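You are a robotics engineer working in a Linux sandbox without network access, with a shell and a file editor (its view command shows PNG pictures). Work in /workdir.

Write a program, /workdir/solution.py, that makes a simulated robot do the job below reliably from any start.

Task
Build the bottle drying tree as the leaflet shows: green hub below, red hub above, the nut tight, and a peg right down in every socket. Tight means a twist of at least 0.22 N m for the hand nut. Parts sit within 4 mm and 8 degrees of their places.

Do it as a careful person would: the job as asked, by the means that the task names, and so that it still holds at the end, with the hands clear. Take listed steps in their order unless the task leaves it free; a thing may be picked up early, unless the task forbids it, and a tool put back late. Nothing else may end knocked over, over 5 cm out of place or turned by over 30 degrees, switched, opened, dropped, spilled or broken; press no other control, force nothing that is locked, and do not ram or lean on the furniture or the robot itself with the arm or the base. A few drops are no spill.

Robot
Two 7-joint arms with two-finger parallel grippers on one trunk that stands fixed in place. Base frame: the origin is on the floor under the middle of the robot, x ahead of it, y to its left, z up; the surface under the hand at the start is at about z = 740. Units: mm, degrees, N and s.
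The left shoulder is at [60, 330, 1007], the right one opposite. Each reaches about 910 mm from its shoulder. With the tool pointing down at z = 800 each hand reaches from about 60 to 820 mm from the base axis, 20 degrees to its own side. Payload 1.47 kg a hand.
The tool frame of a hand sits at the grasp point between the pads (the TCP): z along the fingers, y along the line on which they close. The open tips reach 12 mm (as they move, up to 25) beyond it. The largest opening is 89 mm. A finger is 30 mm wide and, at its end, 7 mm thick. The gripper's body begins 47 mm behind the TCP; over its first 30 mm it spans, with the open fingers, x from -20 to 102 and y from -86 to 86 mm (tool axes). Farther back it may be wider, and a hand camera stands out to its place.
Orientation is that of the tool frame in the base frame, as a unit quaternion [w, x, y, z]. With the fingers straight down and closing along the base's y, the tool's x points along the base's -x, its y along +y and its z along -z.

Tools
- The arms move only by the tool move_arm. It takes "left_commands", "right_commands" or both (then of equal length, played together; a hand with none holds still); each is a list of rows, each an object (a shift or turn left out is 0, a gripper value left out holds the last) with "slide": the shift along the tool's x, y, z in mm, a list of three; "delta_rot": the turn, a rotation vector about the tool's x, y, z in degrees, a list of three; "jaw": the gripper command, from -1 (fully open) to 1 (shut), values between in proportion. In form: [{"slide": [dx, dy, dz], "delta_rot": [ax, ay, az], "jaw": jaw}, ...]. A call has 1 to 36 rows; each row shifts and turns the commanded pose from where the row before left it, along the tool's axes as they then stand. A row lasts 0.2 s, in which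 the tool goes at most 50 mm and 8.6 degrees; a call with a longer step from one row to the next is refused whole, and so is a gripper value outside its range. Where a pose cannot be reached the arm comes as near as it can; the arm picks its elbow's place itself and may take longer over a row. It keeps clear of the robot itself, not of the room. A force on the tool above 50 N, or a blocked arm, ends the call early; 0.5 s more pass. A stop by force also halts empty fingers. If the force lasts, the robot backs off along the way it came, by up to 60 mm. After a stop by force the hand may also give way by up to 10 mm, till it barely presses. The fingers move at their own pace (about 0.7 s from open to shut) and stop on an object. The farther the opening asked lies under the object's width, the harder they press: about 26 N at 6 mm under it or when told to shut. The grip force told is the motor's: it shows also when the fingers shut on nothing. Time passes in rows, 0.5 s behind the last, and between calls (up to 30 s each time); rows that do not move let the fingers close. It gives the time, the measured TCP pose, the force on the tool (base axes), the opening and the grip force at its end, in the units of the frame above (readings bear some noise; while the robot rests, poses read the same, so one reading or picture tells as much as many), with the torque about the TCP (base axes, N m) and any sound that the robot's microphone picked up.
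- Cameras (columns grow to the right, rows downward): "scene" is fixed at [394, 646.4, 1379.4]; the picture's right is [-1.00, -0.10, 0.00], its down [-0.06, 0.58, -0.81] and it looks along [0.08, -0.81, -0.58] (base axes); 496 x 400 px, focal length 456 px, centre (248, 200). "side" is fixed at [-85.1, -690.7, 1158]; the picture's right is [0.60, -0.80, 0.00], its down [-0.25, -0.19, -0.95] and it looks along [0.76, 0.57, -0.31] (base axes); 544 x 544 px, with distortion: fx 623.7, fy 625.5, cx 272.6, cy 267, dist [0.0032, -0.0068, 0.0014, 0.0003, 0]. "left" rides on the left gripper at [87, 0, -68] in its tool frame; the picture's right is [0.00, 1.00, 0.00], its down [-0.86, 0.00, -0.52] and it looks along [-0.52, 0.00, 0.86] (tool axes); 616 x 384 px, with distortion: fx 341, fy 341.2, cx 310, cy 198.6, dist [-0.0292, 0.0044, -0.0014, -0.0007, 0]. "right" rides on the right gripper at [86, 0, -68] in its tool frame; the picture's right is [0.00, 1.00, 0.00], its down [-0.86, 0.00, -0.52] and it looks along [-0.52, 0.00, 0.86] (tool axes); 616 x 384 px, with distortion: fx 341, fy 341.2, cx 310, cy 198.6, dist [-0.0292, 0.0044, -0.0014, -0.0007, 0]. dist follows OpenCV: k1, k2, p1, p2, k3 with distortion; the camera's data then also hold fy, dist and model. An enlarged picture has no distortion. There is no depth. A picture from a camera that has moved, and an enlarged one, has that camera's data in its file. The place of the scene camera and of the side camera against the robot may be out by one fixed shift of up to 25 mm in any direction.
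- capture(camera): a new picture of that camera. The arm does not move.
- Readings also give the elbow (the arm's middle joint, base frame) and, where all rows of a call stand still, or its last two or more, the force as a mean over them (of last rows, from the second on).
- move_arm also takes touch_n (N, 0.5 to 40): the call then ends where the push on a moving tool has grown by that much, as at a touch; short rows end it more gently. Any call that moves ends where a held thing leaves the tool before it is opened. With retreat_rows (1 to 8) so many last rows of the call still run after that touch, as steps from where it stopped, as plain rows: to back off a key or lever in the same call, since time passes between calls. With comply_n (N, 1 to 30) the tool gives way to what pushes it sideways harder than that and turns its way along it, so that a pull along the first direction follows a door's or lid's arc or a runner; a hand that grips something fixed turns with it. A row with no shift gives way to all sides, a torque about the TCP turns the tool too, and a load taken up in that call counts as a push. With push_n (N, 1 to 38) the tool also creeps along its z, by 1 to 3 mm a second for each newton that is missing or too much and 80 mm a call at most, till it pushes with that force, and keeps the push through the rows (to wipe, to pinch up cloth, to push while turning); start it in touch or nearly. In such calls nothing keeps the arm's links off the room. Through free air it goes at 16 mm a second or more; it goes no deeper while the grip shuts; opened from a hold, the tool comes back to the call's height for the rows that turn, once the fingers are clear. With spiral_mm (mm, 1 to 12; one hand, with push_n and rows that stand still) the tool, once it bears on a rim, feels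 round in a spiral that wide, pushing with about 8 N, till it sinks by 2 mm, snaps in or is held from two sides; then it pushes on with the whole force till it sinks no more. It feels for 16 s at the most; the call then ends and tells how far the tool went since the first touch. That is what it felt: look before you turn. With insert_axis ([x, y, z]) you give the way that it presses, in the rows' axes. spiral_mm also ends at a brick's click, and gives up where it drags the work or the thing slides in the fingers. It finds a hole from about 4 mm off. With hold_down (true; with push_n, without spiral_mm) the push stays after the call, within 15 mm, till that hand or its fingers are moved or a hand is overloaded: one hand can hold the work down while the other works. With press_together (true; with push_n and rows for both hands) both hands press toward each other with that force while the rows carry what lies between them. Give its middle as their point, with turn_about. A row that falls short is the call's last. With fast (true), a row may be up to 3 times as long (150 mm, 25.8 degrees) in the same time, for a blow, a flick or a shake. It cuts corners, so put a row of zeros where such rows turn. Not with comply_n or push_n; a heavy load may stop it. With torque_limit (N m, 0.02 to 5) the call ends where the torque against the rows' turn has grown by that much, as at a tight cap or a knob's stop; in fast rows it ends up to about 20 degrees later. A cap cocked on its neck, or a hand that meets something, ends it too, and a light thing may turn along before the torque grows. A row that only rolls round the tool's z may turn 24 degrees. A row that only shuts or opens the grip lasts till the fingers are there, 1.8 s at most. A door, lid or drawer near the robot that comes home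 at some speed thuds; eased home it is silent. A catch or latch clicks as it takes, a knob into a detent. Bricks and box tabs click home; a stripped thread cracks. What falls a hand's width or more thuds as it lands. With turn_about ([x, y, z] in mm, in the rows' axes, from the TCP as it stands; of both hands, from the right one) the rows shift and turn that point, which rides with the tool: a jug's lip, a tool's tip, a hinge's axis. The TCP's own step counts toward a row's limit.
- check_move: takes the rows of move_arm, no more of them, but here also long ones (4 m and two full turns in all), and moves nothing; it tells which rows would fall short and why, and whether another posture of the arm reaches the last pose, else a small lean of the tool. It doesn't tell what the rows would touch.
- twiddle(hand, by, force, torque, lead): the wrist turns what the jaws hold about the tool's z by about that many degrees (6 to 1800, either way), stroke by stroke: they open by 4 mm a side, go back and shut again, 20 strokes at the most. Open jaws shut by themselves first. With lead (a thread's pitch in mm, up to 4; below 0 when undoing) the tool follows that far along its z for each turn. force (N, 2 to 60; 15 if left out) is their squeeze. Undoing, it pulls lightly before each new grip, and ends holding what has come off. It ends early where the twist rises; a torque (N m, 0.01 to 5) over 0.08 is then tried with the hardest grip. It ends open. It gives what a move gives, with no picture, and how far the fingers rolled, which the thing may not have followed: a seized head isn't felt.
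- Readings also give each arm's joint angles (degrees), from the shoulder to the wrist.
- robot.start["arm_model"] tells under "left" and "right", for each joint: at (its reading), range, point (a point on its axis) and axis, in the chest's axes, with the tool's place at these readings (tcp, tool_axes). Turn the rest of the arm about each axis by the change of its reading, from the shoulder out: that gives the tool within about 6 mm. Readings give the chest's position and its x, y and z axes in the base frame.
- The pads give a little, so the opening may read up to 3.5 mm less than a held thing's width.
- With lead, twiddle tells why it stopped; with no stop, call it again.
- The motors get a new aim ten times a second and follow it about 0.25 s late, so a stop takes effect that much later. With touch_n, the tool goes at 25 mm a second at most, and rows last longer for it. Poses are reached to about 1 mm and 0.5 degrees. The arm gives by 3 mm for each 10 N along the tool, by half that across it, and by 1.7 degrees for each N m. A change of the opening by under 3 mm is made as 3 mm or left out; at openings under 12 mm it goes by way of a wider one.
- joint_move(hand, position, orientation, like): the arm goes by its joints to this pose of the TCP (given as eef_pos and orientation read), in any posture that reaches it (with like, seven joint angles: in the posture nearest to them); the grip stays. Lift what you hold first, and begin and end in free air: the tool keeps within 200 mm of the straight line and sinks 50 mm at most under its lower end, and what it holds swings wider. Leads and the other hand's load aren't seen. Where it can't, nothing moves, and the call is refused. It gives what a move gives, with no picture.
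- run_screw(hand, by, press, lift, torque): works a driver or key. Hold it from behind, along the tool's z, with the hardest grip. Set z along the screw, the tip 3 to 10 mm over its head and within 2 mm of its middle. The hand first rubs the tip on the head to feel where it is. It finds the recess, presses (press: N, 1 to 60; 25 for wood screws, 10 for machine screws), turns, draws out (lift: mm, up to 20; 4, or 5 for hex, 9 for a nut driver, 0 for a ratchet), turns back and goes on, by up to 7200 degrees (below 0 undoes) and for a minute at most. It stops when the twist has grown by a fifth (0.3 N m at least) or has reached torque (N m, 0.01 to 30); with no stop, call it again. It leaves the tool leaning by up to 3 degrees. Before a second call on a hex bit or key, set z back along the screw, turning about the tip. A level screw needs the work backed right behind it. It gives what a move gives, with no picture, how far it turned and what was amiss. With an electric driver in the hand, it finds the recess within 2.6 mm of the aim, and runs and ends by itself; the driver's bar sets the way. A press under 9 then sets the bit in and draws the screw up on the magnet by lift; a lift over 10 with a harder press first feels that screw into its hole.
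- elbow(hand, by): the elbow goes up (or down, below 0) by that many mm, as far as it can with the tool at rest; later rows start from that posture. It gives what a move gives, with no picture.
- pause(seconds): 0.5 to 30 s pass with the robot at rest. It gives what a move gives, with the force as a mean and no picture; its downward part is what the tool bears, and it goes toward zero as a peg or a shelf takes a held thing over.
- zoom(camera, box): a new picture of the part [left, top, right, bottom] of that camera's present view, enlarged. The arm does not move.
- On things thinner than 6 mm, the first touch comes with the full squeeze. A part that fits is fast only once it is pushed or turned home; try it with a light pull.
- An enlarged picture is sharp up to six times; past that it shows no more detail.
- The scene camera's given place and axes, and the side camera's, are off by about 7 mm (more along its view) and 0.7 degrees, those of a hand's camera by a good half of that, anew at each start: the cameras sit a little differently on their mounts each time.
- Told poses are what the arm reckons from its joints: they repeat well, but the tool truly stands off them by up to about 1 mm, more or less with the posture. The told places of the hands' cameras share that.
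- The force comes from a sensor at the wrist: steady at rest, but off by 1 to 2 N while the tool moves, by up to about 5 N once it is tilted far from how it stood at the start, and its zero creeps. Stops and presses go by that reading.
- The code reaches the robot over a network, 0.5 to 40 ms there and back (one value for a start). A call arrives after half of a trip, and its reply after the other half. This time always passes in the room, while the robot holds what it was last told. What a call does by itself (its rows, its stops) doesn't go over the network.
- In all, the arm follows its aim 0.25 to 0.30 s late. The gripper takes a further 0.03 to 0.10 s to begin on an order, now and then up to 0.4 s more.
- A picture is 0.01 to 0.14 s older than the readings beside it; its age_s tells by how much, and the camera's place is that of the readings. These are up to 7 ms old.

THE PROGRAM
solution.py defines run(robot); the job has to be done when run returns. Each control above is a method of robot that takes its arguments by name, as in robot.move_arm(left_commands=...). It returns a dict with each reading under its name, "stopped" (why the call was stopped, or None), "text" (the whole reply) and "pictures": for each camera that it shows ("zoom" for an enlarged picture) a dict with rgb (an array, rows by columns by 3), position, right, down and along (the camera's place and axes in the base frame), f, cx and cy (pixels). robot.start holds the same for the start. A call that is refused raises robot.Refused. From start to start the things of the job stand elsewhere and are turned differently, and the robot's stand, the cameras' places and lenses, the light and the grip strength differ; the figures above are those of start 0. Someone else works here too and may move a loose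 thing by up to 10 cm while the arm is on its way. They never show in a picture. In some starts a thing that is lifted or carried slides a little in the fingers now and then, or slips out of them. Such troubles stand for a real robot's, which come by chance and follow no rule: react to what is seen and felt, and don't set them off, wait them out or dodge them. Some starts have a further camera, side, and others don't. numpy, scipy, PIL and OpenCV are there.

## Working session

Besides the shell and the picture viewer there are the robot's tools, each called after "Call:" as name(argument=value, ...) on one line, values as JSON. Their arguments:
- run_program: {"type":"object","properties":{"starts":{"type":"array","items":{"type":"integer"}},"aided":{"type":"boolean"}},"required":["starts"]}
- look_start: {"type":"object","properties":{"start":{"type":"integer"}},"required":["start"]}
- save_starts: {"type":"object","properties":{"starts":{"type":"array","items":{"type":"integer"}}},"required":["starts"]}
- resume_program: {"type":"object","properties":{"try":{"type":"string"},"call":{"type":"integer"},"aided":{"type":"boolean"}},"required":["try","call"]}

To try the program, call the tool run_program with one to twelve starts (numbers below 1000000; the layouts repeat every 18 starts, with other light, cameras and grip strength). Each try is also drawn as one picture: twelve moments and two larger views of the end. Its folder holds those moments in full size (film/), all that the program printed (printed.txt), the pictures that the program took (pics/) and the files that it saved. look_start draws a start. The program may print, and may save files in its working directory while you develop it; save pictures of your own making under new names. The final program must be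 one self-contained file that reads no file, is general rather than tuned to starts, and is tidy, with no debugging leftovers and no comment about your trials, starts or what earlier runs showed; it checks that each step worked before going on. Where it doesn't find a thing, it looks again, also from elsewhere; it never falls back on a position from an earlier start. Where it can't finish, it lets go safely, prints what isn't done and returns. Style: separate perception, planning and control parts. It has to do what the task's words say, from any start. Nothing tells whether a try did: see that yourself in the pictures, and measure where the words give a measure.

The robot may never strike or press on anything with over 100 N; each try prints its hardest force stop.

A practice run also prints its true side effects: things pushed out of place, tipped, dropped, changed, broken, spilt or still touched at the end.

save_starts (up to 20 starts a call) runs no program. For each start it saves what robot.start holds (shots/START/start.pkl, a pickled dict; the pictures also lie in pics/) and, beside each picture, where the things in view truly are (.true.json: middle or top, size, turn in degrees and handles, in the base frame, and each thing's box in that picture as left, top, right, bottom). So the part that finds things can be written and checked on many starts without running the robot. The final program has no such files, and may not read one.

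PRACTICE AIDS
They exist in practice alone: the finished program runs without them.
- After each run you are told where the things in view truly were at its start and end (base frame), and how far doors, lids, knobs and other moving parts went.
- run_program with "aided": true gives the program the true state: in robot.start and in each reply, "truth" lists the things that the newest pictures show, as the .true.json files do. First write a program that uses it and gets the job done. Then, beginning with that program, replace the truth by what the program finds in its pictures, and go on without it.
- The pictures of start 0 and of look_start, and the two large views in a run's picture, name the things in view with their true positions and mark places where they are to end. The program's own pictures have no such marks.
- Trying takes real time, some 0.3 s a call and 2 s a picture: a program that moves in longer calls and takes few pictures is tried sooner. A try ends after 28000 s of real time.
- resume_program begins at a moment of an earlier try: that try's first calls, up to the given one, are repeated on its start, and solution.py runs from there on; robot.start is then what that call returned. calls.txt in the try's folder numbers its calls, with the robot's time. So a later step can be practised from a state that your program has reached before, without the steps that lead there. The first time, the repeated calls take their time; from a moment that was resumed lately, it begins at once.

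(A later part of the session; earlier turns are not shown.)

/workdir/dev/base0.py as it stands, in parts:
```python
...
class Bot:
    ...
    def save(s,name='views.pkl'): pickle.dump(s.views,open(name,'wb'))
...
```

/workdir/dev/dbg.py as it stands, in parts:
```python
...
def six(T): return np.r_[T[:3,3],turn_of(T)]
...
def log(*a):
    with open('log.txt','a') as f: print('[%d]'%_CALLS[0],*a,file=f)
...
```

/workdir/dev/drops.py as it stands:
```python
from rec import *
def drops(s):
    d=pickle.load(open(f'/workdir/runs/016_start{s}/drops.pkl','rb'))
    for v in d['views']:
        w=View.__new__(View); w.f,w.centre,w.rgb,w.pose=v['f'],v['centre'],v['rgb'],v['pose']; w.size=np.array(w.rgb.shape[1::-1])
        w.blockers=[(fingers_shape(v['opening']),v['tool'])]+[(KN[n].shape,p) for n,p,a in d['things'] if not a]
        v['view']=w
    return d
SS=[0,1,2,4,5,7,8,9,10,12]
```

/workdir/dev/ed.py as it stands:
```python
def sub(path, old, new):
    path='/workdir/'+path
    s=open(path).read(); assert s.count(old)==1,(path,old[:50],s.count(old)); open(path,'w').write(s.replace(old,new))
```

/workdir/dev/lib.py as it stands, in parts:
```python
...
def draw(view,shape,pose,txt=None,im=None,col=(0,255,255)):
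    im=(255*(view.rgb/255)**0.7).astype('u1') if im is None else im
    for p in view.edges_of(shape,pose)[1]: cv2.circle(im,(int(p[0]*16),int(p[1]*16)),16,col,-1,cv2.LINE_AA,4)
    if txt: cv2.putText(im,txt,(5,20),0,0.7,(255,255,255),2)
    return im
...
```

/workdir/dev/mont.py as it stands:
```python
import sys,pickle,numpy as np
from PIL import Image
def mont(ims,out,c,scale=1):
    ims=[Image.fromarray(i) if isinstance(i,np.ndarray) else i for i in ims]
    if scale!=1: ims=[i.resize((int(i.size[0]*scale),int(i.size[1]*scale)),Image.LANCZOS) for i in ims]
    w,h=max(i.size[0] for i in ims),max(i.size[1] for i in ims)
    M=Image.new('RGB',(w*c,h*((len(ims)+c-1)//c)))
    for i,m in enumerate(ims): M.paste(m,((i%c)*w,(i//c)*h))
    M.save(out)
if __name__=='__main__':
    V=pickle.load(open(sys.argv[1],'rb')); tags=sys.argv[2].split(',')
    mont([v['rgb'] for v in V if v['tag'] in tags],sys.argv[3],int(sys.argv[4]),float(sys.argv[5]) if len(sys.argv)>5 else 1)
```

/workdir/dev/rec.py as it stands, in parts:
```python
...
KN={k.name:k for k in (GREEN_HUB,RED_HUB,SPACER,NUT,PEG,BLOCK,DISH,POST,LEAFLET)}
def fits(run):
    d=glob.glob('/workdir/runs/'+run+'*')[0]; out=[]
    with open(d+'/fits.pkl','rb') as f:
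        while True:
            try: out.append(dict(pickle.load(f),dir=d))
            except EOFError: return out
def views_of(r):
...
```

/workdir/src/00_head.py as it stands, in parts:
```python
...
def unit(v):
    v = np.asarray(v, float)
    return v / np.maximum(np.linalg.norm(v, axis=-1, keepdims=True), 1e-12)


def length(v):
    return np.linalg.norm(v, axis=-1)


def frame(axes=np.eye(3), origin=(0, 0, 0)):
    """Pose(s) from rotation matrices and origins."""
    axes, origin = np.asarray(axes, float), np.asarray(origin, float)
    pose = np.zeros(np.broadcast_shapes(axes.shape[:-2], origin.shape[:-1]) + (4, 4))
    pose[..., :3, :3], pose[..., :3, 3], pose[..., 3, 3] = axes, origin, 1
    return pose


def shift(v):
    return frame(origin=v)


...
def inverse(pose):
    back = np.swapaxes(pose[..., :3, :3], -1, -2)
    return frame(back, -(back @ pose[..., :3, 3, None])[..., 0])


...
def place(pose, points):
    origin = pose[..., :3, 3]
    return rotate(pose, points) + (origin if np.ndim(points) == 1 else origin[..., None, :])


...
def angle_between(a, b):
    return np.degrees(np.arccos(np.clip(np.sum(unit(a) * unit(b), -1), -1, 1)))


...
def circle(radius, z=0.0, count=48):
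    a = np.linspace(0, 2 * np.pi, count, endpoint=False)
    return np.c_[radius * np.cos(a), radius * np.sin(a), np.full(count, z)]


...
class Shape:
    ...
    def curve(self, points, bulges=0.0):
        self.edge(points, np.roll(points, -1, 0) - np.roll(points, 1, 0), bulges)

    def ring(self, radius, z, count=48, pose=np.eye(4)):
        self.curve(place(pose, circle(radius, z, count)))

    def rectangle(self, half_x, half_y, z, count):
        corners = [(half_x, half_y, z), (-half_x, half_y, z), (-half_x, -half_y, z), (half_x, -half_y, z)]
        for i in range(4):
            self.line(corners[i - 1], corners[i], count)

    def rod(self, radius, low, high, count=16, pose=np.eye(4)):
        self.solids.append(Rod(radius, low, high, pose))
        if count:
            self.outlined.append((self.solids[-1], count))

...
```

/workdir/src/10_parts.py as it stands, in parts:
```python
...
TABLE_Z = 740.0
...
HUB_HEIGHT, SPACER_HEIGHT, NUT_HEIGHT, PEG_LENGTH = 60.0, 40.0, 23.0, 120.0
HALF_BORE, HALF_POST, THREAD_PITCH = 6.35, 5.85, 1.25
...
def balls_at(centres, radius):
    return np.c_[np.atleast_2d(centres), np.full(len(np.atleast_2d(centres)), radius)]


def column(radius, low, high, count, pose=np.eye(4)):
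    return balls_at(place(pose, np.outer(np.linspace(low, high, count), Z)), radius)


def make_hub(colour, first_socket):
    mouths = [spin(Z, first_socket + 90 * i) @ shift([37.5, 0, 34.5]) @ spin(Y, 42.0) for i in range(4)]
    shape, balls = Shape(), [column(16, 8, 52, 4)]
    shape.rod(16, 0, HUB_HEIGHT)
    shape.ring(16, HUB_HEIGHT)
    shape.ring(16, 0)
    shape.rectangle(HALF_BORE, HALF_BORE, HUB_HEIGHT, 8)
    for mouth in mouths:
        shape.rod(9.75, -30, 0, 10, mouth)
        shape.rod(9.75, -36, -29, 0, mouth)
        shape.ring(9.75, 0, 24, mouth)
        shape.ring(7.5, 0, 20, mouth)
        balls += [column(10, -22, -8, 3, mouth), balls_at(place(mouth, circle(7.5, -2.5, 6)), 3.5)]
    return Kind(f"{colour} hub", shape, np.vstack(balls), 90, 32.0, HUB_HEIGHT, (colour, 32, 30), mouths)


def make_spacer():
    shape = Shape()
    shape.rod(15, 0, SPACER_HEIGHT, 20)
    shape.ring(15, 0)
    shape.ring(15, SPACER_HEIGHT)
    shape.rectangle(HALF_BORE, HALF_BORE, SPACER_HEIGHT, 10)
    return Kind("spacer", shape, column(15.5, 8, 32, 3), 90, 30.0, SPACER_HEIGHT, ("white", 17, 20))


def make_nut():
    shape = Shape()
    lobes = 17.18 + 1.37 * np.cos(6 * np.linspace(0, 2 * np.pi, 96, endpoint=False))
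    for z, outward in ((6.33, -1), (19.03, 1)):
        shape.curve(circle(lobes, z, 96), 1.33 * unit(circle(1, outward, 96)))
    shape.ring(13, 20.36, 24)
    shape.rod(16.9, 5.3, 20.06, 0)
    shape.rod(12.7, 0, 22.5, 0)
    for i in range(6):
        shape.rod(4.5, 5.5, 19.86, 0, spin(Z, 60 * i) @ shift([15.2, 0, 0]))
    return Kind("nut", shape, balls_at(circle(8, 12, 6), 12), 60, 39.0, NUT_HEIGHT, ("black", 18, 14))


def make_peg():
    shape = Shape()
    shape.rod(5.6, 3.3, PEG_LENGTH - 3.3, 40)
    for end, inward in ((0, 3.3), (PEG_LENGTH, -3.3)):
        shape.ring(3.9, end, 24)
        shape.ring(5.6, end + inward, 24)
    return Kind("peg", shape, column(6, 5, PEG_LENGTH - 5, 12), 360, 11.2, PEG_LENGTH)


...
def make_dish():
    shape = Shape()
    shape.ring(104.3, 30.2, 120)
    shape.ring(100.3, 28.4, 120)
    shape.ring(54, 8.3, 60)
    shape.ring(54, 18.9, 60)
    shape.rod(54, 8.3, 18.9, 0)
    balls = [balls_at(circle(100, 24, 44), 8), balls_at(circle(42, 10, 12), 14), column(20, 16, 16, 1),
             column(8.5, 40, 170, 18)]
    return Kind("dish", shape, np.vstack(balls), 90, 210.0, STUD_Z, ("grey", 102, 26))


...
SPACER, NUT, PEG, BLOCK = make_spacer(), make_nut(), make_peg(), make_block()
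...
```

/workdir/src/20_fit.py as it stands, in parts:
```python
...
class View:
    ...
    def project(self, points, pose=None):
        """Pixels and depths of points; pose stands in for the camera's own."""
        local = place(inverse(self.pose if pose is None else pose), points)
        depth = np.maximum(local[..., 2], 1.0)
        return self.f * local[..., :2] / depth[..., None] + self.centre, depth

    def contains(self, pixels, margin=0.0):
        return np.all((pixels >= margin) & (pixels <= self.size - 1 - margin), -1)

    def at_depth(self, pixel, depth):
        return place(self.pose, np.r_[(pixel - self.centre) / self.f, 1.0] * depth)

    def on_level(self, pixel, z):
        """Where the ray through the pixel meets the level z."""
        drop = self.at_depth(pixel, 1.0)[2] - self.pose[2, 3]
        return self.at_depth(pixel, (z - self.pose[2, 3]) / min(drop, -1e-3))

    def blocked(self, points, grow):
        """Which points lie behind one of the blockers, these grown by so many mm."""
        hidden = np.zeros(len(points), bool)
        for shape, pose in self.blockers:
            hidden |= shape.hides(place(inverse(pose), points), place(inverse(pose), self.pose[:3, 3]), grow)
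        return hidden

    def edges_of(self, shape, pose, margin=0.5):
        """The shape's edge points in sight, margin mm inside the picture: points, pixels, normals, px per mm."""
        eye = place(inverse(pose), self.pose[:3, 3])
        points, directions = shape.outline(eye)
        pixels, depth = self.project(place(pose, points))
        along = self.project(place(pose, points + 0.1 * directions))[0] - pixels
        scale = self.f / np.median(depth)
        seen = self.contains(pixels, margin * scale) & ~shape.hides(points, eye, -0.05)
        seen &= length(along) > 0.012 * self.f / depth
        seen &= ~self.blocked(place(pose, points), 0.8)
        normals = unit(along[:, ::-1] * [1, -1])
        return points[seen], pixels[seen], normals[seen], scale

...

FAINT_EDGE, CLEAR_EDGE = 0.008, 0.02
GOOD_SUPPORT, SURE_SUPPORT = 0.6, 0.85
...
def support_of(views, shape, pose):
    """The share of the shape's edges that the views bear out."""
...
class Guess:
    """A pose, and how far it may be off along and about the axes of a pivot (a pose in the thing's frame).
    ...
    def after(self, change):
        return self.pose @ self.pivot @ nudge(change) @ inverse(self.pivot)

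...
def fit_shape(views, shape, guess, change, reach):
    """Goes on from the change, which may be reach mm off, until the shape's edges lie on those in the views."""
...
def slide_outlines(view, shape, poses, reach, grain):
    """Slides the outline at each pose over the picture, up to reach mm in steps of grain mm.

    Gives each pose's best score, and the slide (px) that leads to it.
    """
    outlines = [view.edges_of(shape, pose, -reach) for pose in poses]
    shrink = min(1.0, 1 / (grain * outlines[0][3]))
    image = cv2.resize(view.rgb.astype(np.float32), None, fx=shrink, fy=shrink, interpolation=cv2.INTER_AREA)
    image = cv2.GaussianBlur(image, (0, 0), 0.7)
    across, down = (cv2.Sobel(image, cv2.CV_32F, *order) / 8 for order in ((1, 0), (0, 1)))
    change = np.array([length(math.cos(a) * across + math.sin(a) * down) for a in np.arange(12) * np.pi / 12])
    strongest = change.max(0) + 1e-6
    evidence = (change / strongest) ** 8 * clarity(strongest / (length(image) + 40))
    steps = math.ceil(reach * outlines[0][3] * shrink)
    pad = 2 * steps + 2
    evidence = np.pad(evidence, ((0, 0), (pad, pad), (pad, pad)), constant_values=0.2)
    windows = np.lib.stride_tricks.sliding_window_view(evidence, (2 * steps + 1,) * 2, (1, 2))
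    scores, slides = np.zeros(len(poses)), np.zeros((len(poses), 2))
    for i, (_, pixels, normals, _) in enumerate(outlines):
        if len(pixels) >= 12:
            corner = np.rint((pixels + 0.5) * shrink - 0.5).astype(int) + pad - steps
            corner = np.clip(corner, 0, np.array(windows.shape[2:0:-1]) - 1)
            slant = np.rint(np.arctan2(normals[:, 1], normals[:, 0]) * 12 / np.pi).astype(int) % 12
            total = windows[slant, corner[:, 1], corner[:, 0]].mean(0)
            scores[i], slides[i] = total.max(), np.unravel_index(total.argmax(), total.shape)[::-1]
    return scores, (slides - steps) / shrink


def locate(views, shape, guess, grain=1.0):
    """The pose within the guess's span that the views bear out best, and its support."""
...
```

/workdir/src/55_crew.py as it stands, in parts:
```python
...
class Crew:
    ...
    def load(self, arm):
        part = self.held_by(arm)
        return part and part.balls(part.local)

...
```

View /tmp/m.png

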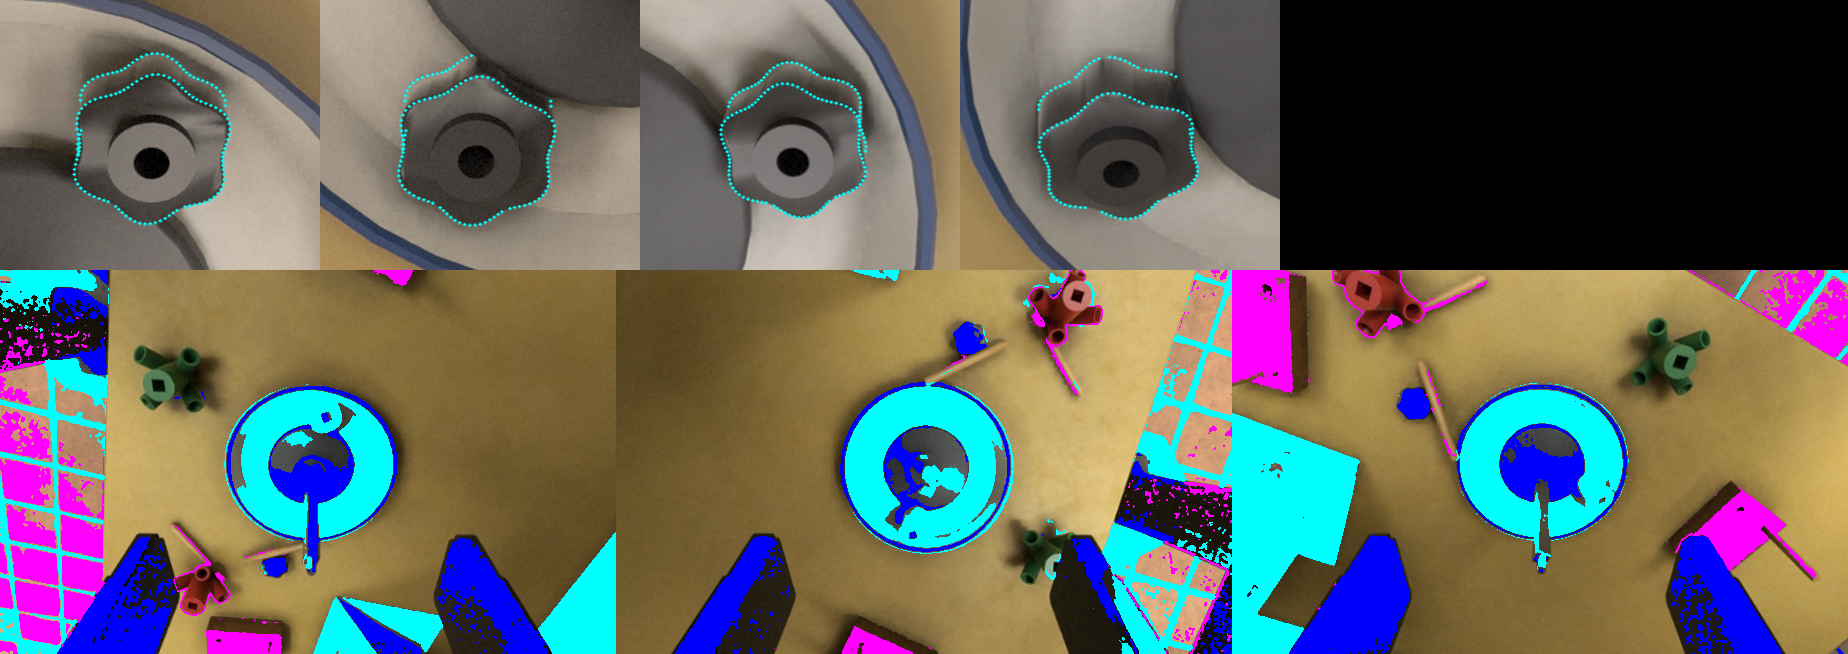

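```bash
cd /workdir && cp -r src /tmp/src_ctx3 && cd dev && python - <<'EOF'
from ed import sub
P='/workdir/src/10_parts.py'
sub(P,"""    shape.ring(16, HUB_HEIGHT)
    shape.ring(16, 0)
    shape.rectangle(HALF_BORE, HALF_BORE, HUB_HEIGHT, 8)
""","""    for end in (0, HUB_HEIGHT):
        shape.ring(16, end)
        shape.rectangle(HALF_BORE, HALF_BORE, end, 8)
""")
sub(P,"""    shape.ring(15, 0)
    shape.ring(15, SPACER_HEIGHT)
    shape.rectangle(HALF_BORE, HALF_BORE, SPACER_HEIGHT, 10)
""","""    for end in (0, SPACER_HEIGHT):
        shape.ring(15, end)
        shape.rectangle(HALF_BORE, HALF_BORE, end, 10)
""")
sub(P,"""    shape.ring(13, 20.36, 24)
    shape.rod(16.9, 5.3, 20.06, 0)
    shape.rod(12.7, 0, 22.5, 0)
""","""    for radius, z in ((13, 20.36), (10.4, 0), (4.1, 0)):
        shape.ring(radius, z, 24)
    for radius, low, high in ((10.4, 0, 6), (16.9, 5.3, 20.06), (12.7, 20, 22.5)):
        shape.rod(radius, low, high, 0)
""")
sub(P,"""360, 11.2, PEG_LENGTH)""","""360, 11.2, PEG_LENGTH, ("tan", 20, 15))""")
sub(P,"""    balls = [balls_at(circle(100, 24, 44), 8), balls_at(circle(42, 10, 12), 14), column(20, 16, 16, 1),
             column(8.5, 40, 170, 18)]
""","""    rings = [(101, 26, 72, 6), (96, 12, 36, 9), (72, -11, 24, 20), (45, 9, 24, 11), (28, 4, 10, 16)]
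    balls = [balls_at(circle(radius, z, count), size) for radius, z, count, size in rings]
    balls += [column(20, 16, 16, 1), column(8.5, 40, 170, 18)]
""")
P='/workdir/src/20_fit.py'
s=open(P).read().rstrip('\n')+'''


def locate_tumbled(views, kind, spot, reach):
    """The pose and support of a part that lies any way up, its middle within reach mm of the spot."""
    view, middle = views[0], shift(kind.height / 2 * Z)
    turns = frame(Rotation.random(1500, 0).as_matrix())
    poses = shift(spot) @ turns[np.abs(turns[:, 2, 2]) * kind.height < 85] @ inverse(middle)
    blockers, view.blockers = view.blockers, []
    scores, slides = slide_outlines(view, kind.shape, poses, reach, 1.5)
    view.blockers, (pixel, depth), fits = blockers, view.project(spot), []
    for i in np.argsort(-scores)[:16]:
        pose = shift(view.at_depth(pixel + slides[i], depth) - spot) @ poses[i]
        for count, off in ((1, 4.0), (len(views), 8.0)):
            guess = Guess(pose, [20, 20, 20, 25, 25, 25], middle)
            pose = guess.after(fit_shape(views[:count], kind.shape, guess, np.zeros(6), off))
        hidden = min(each.blocked(place(pose, kind.balls[:, :3]), 1.0).mean() for each in views)
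        fits.append((pose, support_of(views, kind.shape, pose) * (hidden < 0.4)))
    return max(fits, key=lambda fit: fit[1])


'''
open(P,'w').write(s)
EOF
cat > t7.py <<'EOF'
from drops import *
tag=sys.argv[1]; rng=np.random.default_rng(1); ims=[]; R={}
for s in map(int,sys.argv[2:]):
    d=drops(s)
    for key in d['truth']:
        V=[v['view'] for v in d['views'] if v['tag']==tag and v['key']==key]; c=np.array(key[1:]); k=KN[key[0]]
        for W in ([V] if tag=='near' and V else [[v] for v in V]):
            t=time.time(); spot=W[0].on_level(W[0].project(c)[0],TABLE_Z+k.patch[2]) if tag=='far' else c+rng.normal(0,4,3); spot=spot+rng.uniform(-15,15,3)*[1,1,0]*(tag=='far')
            pose,sup=locate_tumbled(W,k,spot,35 if tag=='far' else 15); R[s,key]=pose
            print(s,key[0],'sup %.2f'%sup,'err',(place(pose,k.height/2*Z)-c).round(),'tilt %.0f'%angle_between(pose[:3,2],Z),'t %.0f'%(time.time()-t),flush=True)
            Image.fromarray(draw(W[0],k.shape,pose,'%d %.2f'%(s,sup))).save('/tmp/t7_%s_%d_%d.png'%(tag,s,len(ims))); ims.append(0)
pickle.dump(R,open('/tmp/t7_%s_%s.pkl'%(tag,sys.argv[2]),'wb'))
EOF
export OMP_NUM_THREADS=1; python t7.py near 0 1 2 4 5 > /tmp/a.txt & python t7.py near 7 8 9 10 12 > /tmp/b.txt; wait; cat /tmp/a.txt /tmp/b.txt
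```

```text
Traceback (most recent call last):
  File "<stdin>", line 3, in <module>
  File "/workdir/dev/ed.py", line 3, in sub
    s=open(path).read(); assert s.count(old)==1,(path,old[:50],s.count(old)); open(path,'w').write(s.replace(old,new))
      ~~~~^^^^^^
FileNotFoundError: [Errno 2] No such file or directory: '/workdir//workdir/src/10_parts.py'
Traceback (most recent call last):
  File "/workdir/dev/t7.py", line 9, in <module>
    pose,sup=locate_tumbled(W,k,spot,35 if tag=='far' else 15); R[s,key]=pose
             ^^^^^^^^^^^^^^
NameError: name 'locate_tumbled' is not defined
Traceback (most recent call last):
  File "/workdir/dev/t7.py", line 9, in <module>
    pose,sup=locate_tumbled(W,k,spot,35 if tag=='far' else 15); R[s,key]=pose
             ^^^^^^^^^^^^^^
NameError: name 'locate_tumbled' is not defined
```

```bash
cd /workdir/dev && python - <<'EOF'
from ed import sub
P='src/10_parts.py'
sub(P,"""    shape.ring(16, HUB_HEIGHT)
    shape.ring(16, 0)
    shape.rectangle(HALF_BORE, HALF_BORE, HUB_HEIGHT, 8)
""","""    for end in (0, HUB_HEIGHT):
        shape.ring(16, end)
        shape.rectangle(HALF_BORE, HALF_BORE, end, 8)
""")
sub(P,"""    shape.ring(15, 0)
    shape.ring(15, SPACER_HEIGHT)
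    shape.rectangle(HALF_BORE, HALF_BORE, SPACER_HEIGHT, 10)
""","""    for end in (0, SPACER_HEIGHT):
        shape.ring(15, end)
        shape.rectangle(HALF_BORE, HALF_BORE, end, 10)
""")
sub(P,"""    shape.ring(13, 20.36, 24)
    shape.rod(16.9, 5.3, 20.06, 0)
    shape.rod(12.7, 0, 22.5, 0)
""","""    for radius, z in ((13, 20.36), (10.4, 0), (4.1, 0)):
        shape.ring(radius, z, 24)
    for radius, low, high in ((10.4, 0, 6), (16.9, 5.3, 20.06), (12.7, 20, 22.5)):
        shape.rod(radius, low, high, 0)
""")
sub(P,"""360, 11.2, PEG_LENGTH)""","""360, 11.2, PEG_LENGTH, ("tan", 20, 15))""")
sub(P,"""    balls = [balls_at(circle(100, 24, 44), 8), balls_at(circle(42, 10, 12), 14), column(20, 16, 16, 1),
             column(8.5, 40, 170, 18)]
""","""    rings = [(101, 26, 72, 6), (96, 12, 36, 9), (72, -11, 24, 20), (45, 9, 24, 11), (28, 4, 10, 16)]
    balls = [balls_at(circle(radius, z, count), size) for radius, z, count, size in rings]
    balls += [column(20, 16, 16, 1), column(8.5, 40, 170, 18)]
""")
P='/workdir/src/20_fit.py'
s=open(P).read().rstrip('\n')+'''


def locate_tumbled(views, kind, spot, reach):
    """The pose and support of a part that lies any way up, its middle within reach mm of the spot."""
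    view, middle = views[0], shift(kind.height / 2 * Z)
    turns = frame(Rotation.random(1500, 0).as_matrix())
    poses = shift(spot) @ turns[np.abs(turns[:, 2, 2]) * kind.height < 85] @ inverse(middle)
    blockers, view.blockers = view.blockers, []
    scores, slides = slide_outlines(view, kind.shape, poses, reach, 1.5)
    view.blockers, (pixel, depth), fits = blockers, view.project(spot), []
    for i in np.argsort(-scores)[:16]:
        pose = shift(view.at_depth(pixel + slides[i], depth) - spot) @ poses[i]
        for count, off in ((1, 4.0), (len(views), 8.0)):
            guess = Guess(pose, [20, 20, 20, 25, 25, 25], middle)
            pose = guess.after(fit_shape(views[:count], kind.shape, guess, np.zeros(6), off))
        hidden = min(each.blocked(place(pose, kind.balls[:, :3]), 1.0).mean() for each in views)
        fits.append((pose, support_of(views, kind.shape, pose) * (hidden < 0.4)))
    return max(fits, key=lambda fit: fit[1])


'''
open(P,'w').write(s)
EOF
export OMP_NUM_THREADS=1; python t7.py near 0 1 2 4 5 > /tmp/a.txt & python t7.py near 7 8 9 10 12 > /tmp/b.txt; wait; cat /tmp/a.txt /tmp/b.txt
```

```text
0 red hub sup 0.97 err [-0. -1.  0.] tilt 16 t 4
0 spacer sup 0.45 err [ 1.  6. -6.] tilt 96 t 2
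0 peg sup 0.72 err [-0. -1. -0.] tilt 90 t 2
0 peg sup 0.84 err [-1. -0.  0.] tilt 74 t 2
1 spacer sup 0.96 err [ 0. -0.  0.] tilt 0 t 2
1 peg sup 0.78 err [-1.  1. -1.] tilt 80 t 2
1 nut sup 0.53 err [ 13.  -7. -22.] tilt 72 t 3
2 green hub sup 0.95 err [-0. -0.  1.] tilt 79 t 4
2 peg sup 0.80 err [ 0. -0.  0.] tilt 90 t 2
2 peg sup 0.73 err [ 0. -0.  0.] tilt 89 t 2
4 spacer sup 0.99 err [-0.  0.  0.] tilt 157 t 2
4 peg sup 0.72 err [-0.  1.  0.] tilt 104 t 2
4 peg sup 0.75 err [ 0.  1. -1.] tilt 90 t 2
5 spacer sup 0.97 err [-0.  0.  0.] tilt 90 t 2
5 peg sup 0.73 err [ 1. -0. -1.] tilt 109 t 2
5 peg sup 0.63 err [ 0. -1. -0.] tilt 90 t 2
5 nut sup 0.87 err [-0.  0.  1.] tilt 176 t 3
7 red hub sup 0.94 err [-0.  0.  0.] tilt 76 t 4
7 spacer sup 0.98 err [-1.  0. -0.] tilt 180 t 2
7 peg sup 0.74 err [-0.  0.  0.] tilt 93 t 2
7 peg sup 0.42 err [-0. 17.  1.] tilt 67 t 2
8 peg sup 0.78 err [ 1. -1.  0.] tilt 108 t 2
8 peg sup 0.68 err [ 1.  0. -1.] tilt 89 t 2
8 nut sup 0.75 err [-0. -1. -0.] tilt 2 t 3
9 green hub sup 0.86 err [0. 0. 0.] tilt 76 t 4
9 peg sup 0.66 err [2. 2. 0.] tilt 88 t 2
9 peg sup 0.67 err [ 1. -0. -0.] tilt 90 t 2
10 green hub sup 0.90 err [-0. -1. -0.] tilt 76 t 4
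10 peg sup 0.59 err [ 2. -0. -7.] tilt 84 t 2
10 peg sup 0.82 err [-0. -0.  1.] tilt 109 t 2
10 nut sup 0.82 err [-0. -1. -0.] tilt 1 t 3
12 red hub sup 0.91 err [ 0. -1.  1.] tilt 124 t 4
12 spacer sup 0.79 err [ 1. -0.  1.] tilt 90 t 2
12 peg sup 0.47 err [ 0.  1. -5.] tilt 84 t 2
```

```bash
cd /workdir/dev && ls /tmp/t7_near_*png | wc -l; python - <<'EOF'
from mont import mont
from PIL import Image
mont([Image.open('/tmp/t7_near_%s.png'%n) for n in '0_1 1_6 7_3 10_10 9_8 5_15'.split()],'/tmp/m.png',3,0.95)
EOF
```

```text
34
```

View /tmp/m.png

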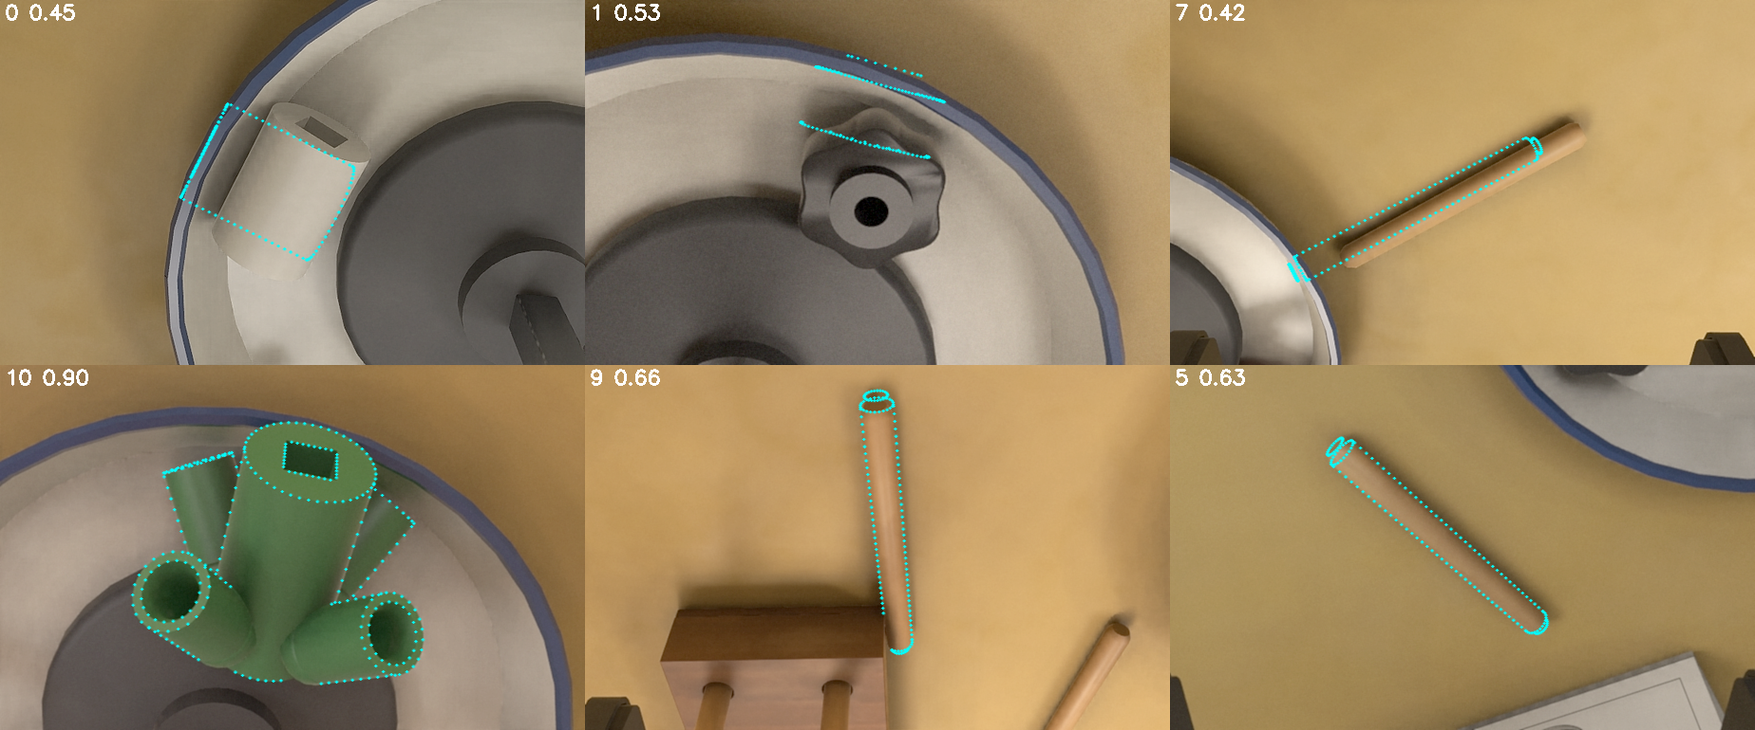

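```bash
cd /workdir/dev && python - <<'EOF'
from ed import sub
P='src/20_fit.py'
sub(P,"""        seen &= ~self.blocked(place(pose, points), 0.8)
""","""        seen = np.flatnonzero(seen & ~self.blocked(place(pose, points), 0.8))
        seen = seen[np.unique(pixels[seen] // (EDGE_SPACING * scale) @ [1, 1e4], return_index=True)[1]]
""")
sub(P,"FAINT_EDGE, CLEAR_EDGE = 0.008, 0.02","EDGE_SPACING, FAINT_EDGE, CLEAR_EDGE = 1.5, 0.008, 0.02")
sub(P,"corner[:, 0]].mean(0)","corner[:, 0]].sum(0) / (len(pixels) + 30)")
EOF
cat > t8.py <<'EOF'
from rec import *
from collections import defaultdict
S=defaultdict(list)
for run in sys.argv[1:]:
    for r in fits(run):
        k=KN[r['name']]; V=views_of(r); pose,sup=locate(V,k.shape,Guess(r['guess'],r['span'],r['pivot']),2. if k.width>50 and r['span'][0]>15 else 1.)
        d=np.max(length(place(pose,k.balls[:,:3])[:,None]-place(r['pose'],k.balls[:,:3])).min(1)); S[k.name].append((r['sup'],sup,d))
        if d>1.5 or sup<0.68: print(run,r['n'],k.name,'%.2f -> %.2f d %.1f'%(r['sup'],sup,d),r['span'])
for k,v in S.items(): print(k,len(v),np.percentile(v,[5,50,95],0).T.round(2).tolist())
EOF
export OMP_NUM_THREADS=1; python t7.py near 0 1 2 4 5 > /tmp/a.txt & python t7.py near 7 8 9 10 12 > /tmp/b.txt; wait; cat /tmp/a.txt /tmp/b.txt | grep -v hub | cut -d't' -f1-3 | paste - - ; python t8.py 015_start20 015_start22 015_start23 > /tmp/a.txt & python t8.py 015_start24 015_start25 015_start21 > /tmp/b.txt; wait; cat /tmp/a.txt /tmp/b.txt
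```

```text
0 spacer sup 0.94 err [-0. -0. -0.] tilt 90 	0 peg sup 0.82 err [-0. -1. -0.] tilt 90 
0 peg sup 0.87 err [-1. -0.  0.] tilt 106 	1 spacer sup 0.96 err [ 0. -0.  0.] tilt 180 
1 peg sup 0.81 err [ 1. -0.  1.] tilt 80 	1 nut sup 0.87 err [1. 1. 0.] til
2 peg sup 0.82 err [ 0. -0.  0.] tilt 90 	2 peg sup 0.75 err [ 0. -0.  0.] tilt 91 
4 spacer sup 0.99 err [-0.  0.  0.] tilt 157 	4 peg sup 0.75 err [-0.  1.  0.] tilt 76 
4 peg sup 0.80 err [ 0.  1. -1.] tilt 90 	5 spacer sup 0.98 err [-0.  0.  0.] tilt 90 
5 peg sup 0.77 err [ 1. -0. -1.] tilt 109 	5 peg sup 0.61 err [  2.   2. -10.] tilt 90 
5 nut sup 0.87 err [-0.  0.  1.] til	7 spacer sup 0.99 err [-1.  0. -0.] tilt 0 
7 peg sup 0.75 err [-0.  0. -0.] tilt 94 	7 peg sup 0.54 err [ 3.  2. -4.] tilt 90 
8 peg sup 0.84 err [ 1. -1.  0.] tilt 108 	8 peg sup 0.76 err [ 1.  0. -1.] tilt 89 
8 nut sup 0.74 err [-0. -1. -0.] til	9 peg sup 0.72 err [2. 2. 0.] tilt 93 
9 peg sup 0.67 err [ 1. -0. -0.] tilt 90 	10 peg sup 0.76 err [  2.  -1. -11.] tilt 90 
10 peg sup 0.87 err [-0. -0.  1.] tilt 109 	10 nut sup 0.82 err [-1. -1. -0.] til
12 spacer sup 0.80 err [ 1. -0.  2.] tilt 90 	12 peg sup 0.46 err [ 5.  6. -4.] tilt 100 
015_start20 77 peg 0.86 -> 1.00 d 4.0 [ 1.5 12.  12.  20.   1.5  0.1]
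015_start20 100 peg 0.78 -> 0.83 d 1.5 [ 1.5 12.  12.  20.   1.5  0.1]
015_start20 102 red hub 0.00 -> 0.00 d 0.0 [6.  6.  1.  0.1 0.1 6. ]
015_start20 112 peg 0.86 -> 0.85 d 2.3 [ 1.5 12.  12.  20.   1.5  0.1]
015_start20 121 peg 0.83 -> 0.86 d 1.9 [ 1.5 12.  12.  20.   1.5  0.1]
015_start20 127 peg 0.85 -> 0.89 d 1.8 [ 1.5 12.  12.  20.   1.5  0.1]
015_start20 128 peg 0.84 -> 0.89 d 3.9 [ 1.5 12.  12.  20.   1.5  0.1]
015_start22 102 red hub 0.74 -> 0.67 d 0.2 [6.  6.  1.  0.1 0.1 6. ]
015_start22 120 peg 0.89 -> 0.89 d 1.9 [ 1.5  1.5 25.   2.   2.   0.1]
dish 12 [[0.76, 0.79, 0.82], [0.76, 0.79, 0.82], [0.0, 0.0, 0.09]]
block 27 [[0.78, 0.91, 0.97], [0.78, 0.91, 0.97], [0.0, 0.0, 0.06]]
green hub 53 [[0.87, 0.95, 0.98], [0.86, 0.95, 0.98], [0.01, 0.03, 0.1]]
spacer 27 [[0.93, 0.99, 1.0], [0.92, 0.98, 1.0], [0.0, 0.02, 0.07]]
nut 42 [[0.79, 0.9, 0.96], [0.8, 0.9, 0.96], [0.01, 0.04, 0.2]]
red hub 58 [[0.88, 0.95, 0.99], [0.87, 0.95, 0.99], [0.01, 0.02, 0.09]]
post 12 [[0.86, 0.93, 0.99], [0.86, 0.92, 0.99], [0.01, 0.01, 0.02]]
peg 99 [[0.74, 0.87, 0.96], [0.77, 0.86, 0.97], [0.0, 0.13, 1.76]]
015_start24 3 red hub 0.32 -> 0.31 d 0.4 [24. 24. 20.  3.  3. 45.]
015_start24 5 nut 0.87 -> 0.86 d 4.3 [24.88 24.88 20.    3.    3.   30.  ]
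015_start24 6 dish 0.31 -> 0.34 d 11.9 [46.25 46.25 20.    3.    3.    0.1 ]
015_start24 26 dish 0.32 -> 0.32 d 0.3 [46.25 46.25  1.    0.2   0.2   0.1 ]
015_start24 66 peg 0.83 -> 0.86 d 4.4 [ 1.5 12.  12.  20.   1.5  0.1]
015_start24 80 dish 0.33 -> 0.33 d 0.0 [46.25 46.25  1.    0.2   0.2   0.1 ]
015_start24 102 dish 0.38 -> 0.36 d 0.1 [46.25 46.25  1.    0.2   0.2   0.1 ]
015_start24 110 peg 0.78 -> 0.81 d 3.0 [ 1.5 12.  12.  20.   1.5  0.1]
015_start24 113 peg 0.67 -> 0.76 d 2.1 [ 1.5 12.  12.  20.   1.5  0.1]
015_start24 130 peg 0.88 -> 0.88 d 2.6 [ 1.5  1.5 25.   2.   2.   0.1]
015_start24 132 dish 0.32 -> 0.33 d 0.0 [46.25 46.25  1.    0.2   0.2   0.1 ]
015_start25 67 peg 0.64 -> 0.67 d 0.0 [ 1.5  1.5 25.   2.   2.   0.1]
015_start25 71 peg 0.84 -> 0.85 d 5.7 [ 1.5 12.  12.  20.   1.5  0.1]
015_start25 79 peg 0.88 -> 0.85 d 3.9 [ 1.5 12.  12.  20.   1.5  0.1]
015_start25 83 peg 0.69 -> 0.69 d 1.5 [ 1.5  1.5 25.   2.   2.   0.1]
015_start25 94 peg 0.76 -> 0.88 d 9.3 [ 1.5 12.  12.  20.   1.5  0.1]
015_start25 104 peg 0.85 -> 0.94 d 3.0 [ 1.5 12.  12.  20.   1.5  0.1]
015_start25 106 peg 0.92 -> 0.88 d 4.2 [ 1.5 12.  12.  20.   1.5  0.1]
015_start25 108 peg 0.94 -> 0.90 d 7.5 [ 1.5 12.  12.  20.   1.5  0.1]
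015_start25 111 peg 0.84 -> 0.90 d 11.0 [ 1.5 12.  12.  20.   1.5  0.1]
015_start25 112 peg 0.60 -> 0.86 d 9.0 [ 1.5 12.  12.  20.   1.5  0.1]
015_start21 5 nut 0.94 -> 0.95 d 5.7 [24.88 24.88 20.    3.    3.   30.  ]
015_start21 46 green hub 0.42 -> 0.43 d 2.2 [ 1.5 12.  12.  20.   1.5 30. ]
block 27 [[0.75, 0.82, 0.95], [0.75, 0.82, 0.95], [0.0, 0.0, 0.03]]
green hub 56 [[0.86, 0.94, 0.98], [0.87, 0.94, 0.98], [0.0, 0.02, 0.15]]
red hub 51 [[0.88, 0.94, 0.98], [0.87, 0.95, 0.98], [0.01, 0.02, 0.16]]
spacer 21 [[0.97, 0.98, 1.0], [0.96, 0.99, 1.0], [0.01, 0.02, 0.07]]
nut 21 [[0.85, 0.89, 0.94], [0.84, 0.89, 0.94], [0.01, 0.04, 4.3]]
dish 17 [[0.32, 0.78, 0.84], [0.33, 0.78, 0.84], [0.0, 0.01, 2.59]]
post 11 [[0.9, 0.94, 0.98], [0.91, 0.94, 0.98], [0.01, 0.04, 0.09]]
peg 98 [[0.74, 0.87, 0.98], [0.77, 0.88, 0.98], [0.01, 0.12, 4.63]]
```

```bash
cd /workdir/dev && python - <<'EOF'
from rec import *
ims=[]
for run,ns in (('015_start25',(71,94,108,111)),('015_start20',(77,)),('015_start24',(66,))):
    F=fits(run)
    for n in ns:
        r=F[n-1]; V=views_of(r); pose,sup=locate(V,PEG.shape,Guess(r['guess'],r['span'],r['pivot']))
        im=draw(V[0],PEG.shape,r['pose'],str(n)); im=draw(V[0],PEG.shape,pose,None,im,(255,0,255)); ims.append(Image.fromarray(im))
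        print(n,six(inverse(r['guess']@r['pivot'])@r['pose']@r['pivot']),six(inverse(r['guess']@r['pivot'])@pose@r['pivot']))
mont(ims,'/tmp/m.png',3,1.0)
EOF
```

```text
71 [ 0.47  0.13 -0.1   0.06 -0.21 -0.  ] [ 0.3  -2.33  4.44  3.43 -0.38 -0.  ]
94 [ 0.01 -1.88 -0.53  0.73  0.13  0.  ] [-0.09 -3.55  0.02 -4.18  0.29 -0.  ]
108 [ 0.04 -0.68 -1.98  5.73  0.33  0.  ] [-0.11  1.08  0.48 -0.28 -0.08  0.  ]
111 [ 0.11 -1.62 -0.85  0.78 -0.04 -0.  ] [-0.   -1.52  0.79 -6.33  0.07 -0.  ]
77 [-0.13  0.36 -0.   -0.14 -0.05  0.  ] [-0.12 -1.85  2.84  2.32 -0.04 -0.  ]
66 [-0.3   1.8   5.   -5.75 -0.06  0.  ] [-0.25  2.88  2.53 -4.25  0.01 -0.  ]
```

View /tmp/m.png

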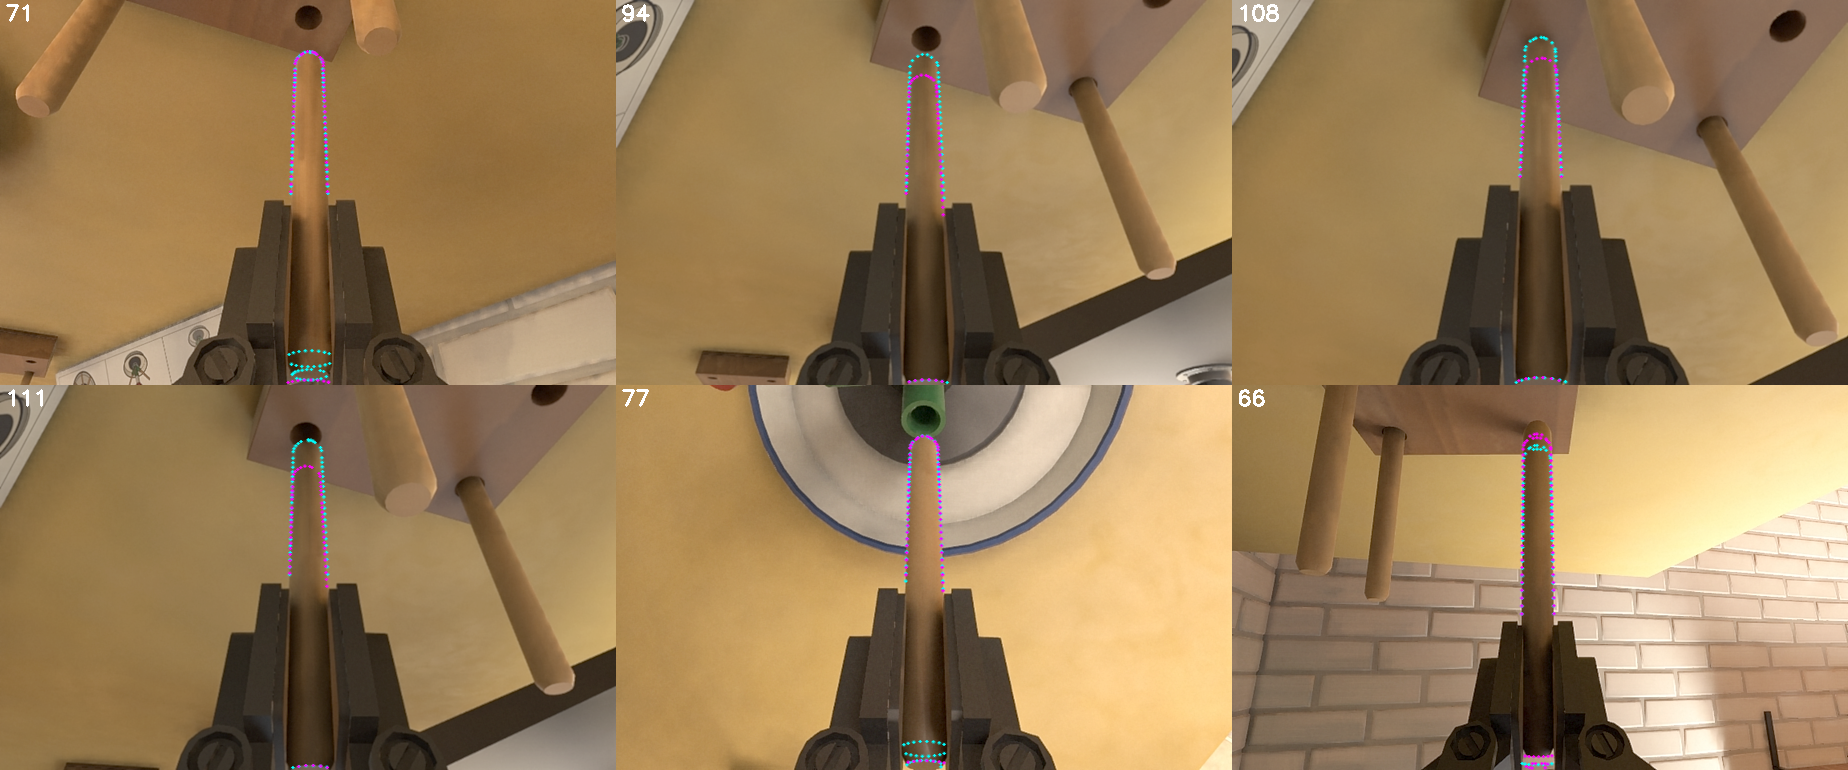

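```bash
cd /workdir/dev && python - <<'EOF'
from ed import sub
P='src/10_parts.py'
sub(P,"""    shape.rod(5.6, 3.3, PEG_LENGTH - 3.3, 40)
    for end, inward in ((0, 3.3), (PEG_LENGTH, -3.3)):
        shape.ring(3.9, end, 24)
        shape.ring(5.6, end + inward, 24)
""","""    shape.rod(5.6, 3, PEG_LENGTH - 3, 20)
    for z, outward in ((3, -1), (PEG_LENGTH - 3, 1)):
        shape.curve(circle(2.6, z, 36), 3 * unit(circle(1, outward, 36)))
""")
P='src/20_fit.py'
sub(P,"""        hidden = min(each.blocked(place(pose, kind.balls[:, :3]), 1.0).mean() for each in views)
        fits.append((pose, support_of(views, kind.shape, pose) * (hidden < 0.4)))
""","""        body = place(pose, kind.balls[:, :3])
        possible = min(each.blocked(body, 1.0).mean() for each in views) < 0.4
        possible &= len(views) == 1 or body[:, 2].min() > TABLE_Z + 3
        fits.append((pose, support_of(views, kind.shape, pose) * possible))
""")
EOF
export OMP_NUM_THREADS=1; python t7.py near 0 1 2 4 5 > /tmp/a.txt & python t7.py near 7 8 9 10 12 > /tmp/b.txt; wait; cat /tmp/a.txt /tmp/b.txt | grep peg | cut -d't' -f1-3 | paste - - 
python - <<'EOF'
from drops import *
R={**pickle.load(open('/tmp/t7_near_0.pkl','rb')),**pickle.load(open('/tmp/t7_near_7.pkl','rb'))}
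for s in SS:
    d=drops(s); A=[];T=[]
    for v in d['views']:
        if v['tag']!='wide': continue
        colour=cv2.GaussianBlur(v['rgb'].astype(np.float32),(0,0),1.)+6; g=colour[...,1]; red,blue=np.log(colour[...,0]/g),np.log(colour[...,2]/g)
        y=blue<=np.percentile(blue,25); red,blue=red-np.median(red[y]),blue-np.median(blue[y])
        t=cv2.erode(((abs(red)<.1)&(blue<.2)).astype('u1'),np.ones((21,21)))>0; T.append(np.c_[red[t],blue[t]])
        for (s2,key),pose in R.items():
            if s2==s and key[0]=='peg':
                p=place(pose,PEG.balls[:,:3]); px=v['view'].project(p)[0]; ok=v['view'].contains(px,2)&~v['view'].blocked(p,2); px=px[ok].round().astype(int)
                A.append(np.c_[red[px[:,1],px[:,0]],blue[px[:,1],px[:,0]]])
    print(s,'peg',*np.percentile(np.vstack(A),[10,50,90],0).T,'table',*np.percentile(np.vstack(T),[1,50,99],0).T)
EOF
```

```text
0 peg sup 0.82 err [-0. -1. -0.] tilt 90 	0 peg sup 0.87 err [-1. -0. -0.] tilt 107 
1 peg sup 0.83 err [-1.  0. -1.] tilt 97 	2 peg sup 0.00 err [ 2.  1. -3.] tilt 94 
2 peg sup 0.84 err [ 0. -0.  0.] tilt 91 	4 peg sup 0.74 err [-0.  1.  1.] tilt 104 
4 peg sup 0.83 err [-0.  1. -1.] tilt 90 	5 peg sup 0.71 err [ 1. -0. -1.] tilt 110 
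5 peg sup 0.68 err [-0. -1. -0.] tilt 90 	7 peg sup 0.78 err [-1.  0. -0.] tilt 86 
7 peg sup 0.00 err [ 3. -0. -6.] tilt 77 	8 peg sup 0.82 err [ 1. -2.  0.] tilt 108 
8 peg sup 0.71 err [ 0. -0. -1.] tilt 89 	9 peg sup 0.72 err [-1.  0. -1.] tilt 90 
9 peg sup 0.62 err [ 1. -1. -1.] tilt 91 	10 peg sup 0.75 err [-1. -0.  1.] tilt 90 
10 peg sup 0.85 err [-0. -0.  1.] tilt 109 	12 peg sup 0.00 err [-1.  8. -9.] tilt 133 
0 peg [0.02 0.05 0.07] [0.15 0.21 0.26] table [-0.05 -0.01  0.01] [-0.04  0.04  0.16]
1 peg [0.02 0.04 0.05] [0.16 0.2  0.25] table [-0.06 -0.01  0.03] [-0.09  0.03  0.16]
2 peg [0.01 0.04 0.06] [0.14 0.19 0.24] table [-0.05 -0.01  0.01] [-0.05  0.03  0.15]
4 peg [-0.    0.02  0.1 ] [0.09 0.2  0.26] table [-0.06 -0.01  0.02] [-0.06  0.03  0.16]
5 peg [0.01 0.04 0.06] [0.15 0.2  0.25] table [-0.05 -0.01  0.02] [-0.04  0.04  0.16]
7 peg [-0.    0.04  0.07] [0.03 0.21 0.27] table [-0.06 -0.01  0.03] [-0.04  0.02  0.15]
8 peg [0.05 0.07 0.09] [0.1  0.14 0.19] table [-0.05 -0.01  0.03] [-0.04  0.02  0.17]
9 peg [-0.01  0.03  0.06] [0.17 0.22 0.28] table [-0.07 -0.02  0.02] [-0.05  0.04  0.18]
10 peg [0.   0.02 0.04] [0.19 0.23 0.26] table [-0.05 -0.01  0.02] [-0.05  0.04  0.15]
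12 peg [0.   0.56 0.94] [0.09 0.18 0.47] table [-0.05 -0.01  0.02] [-0.06  0.04  0.16]
```

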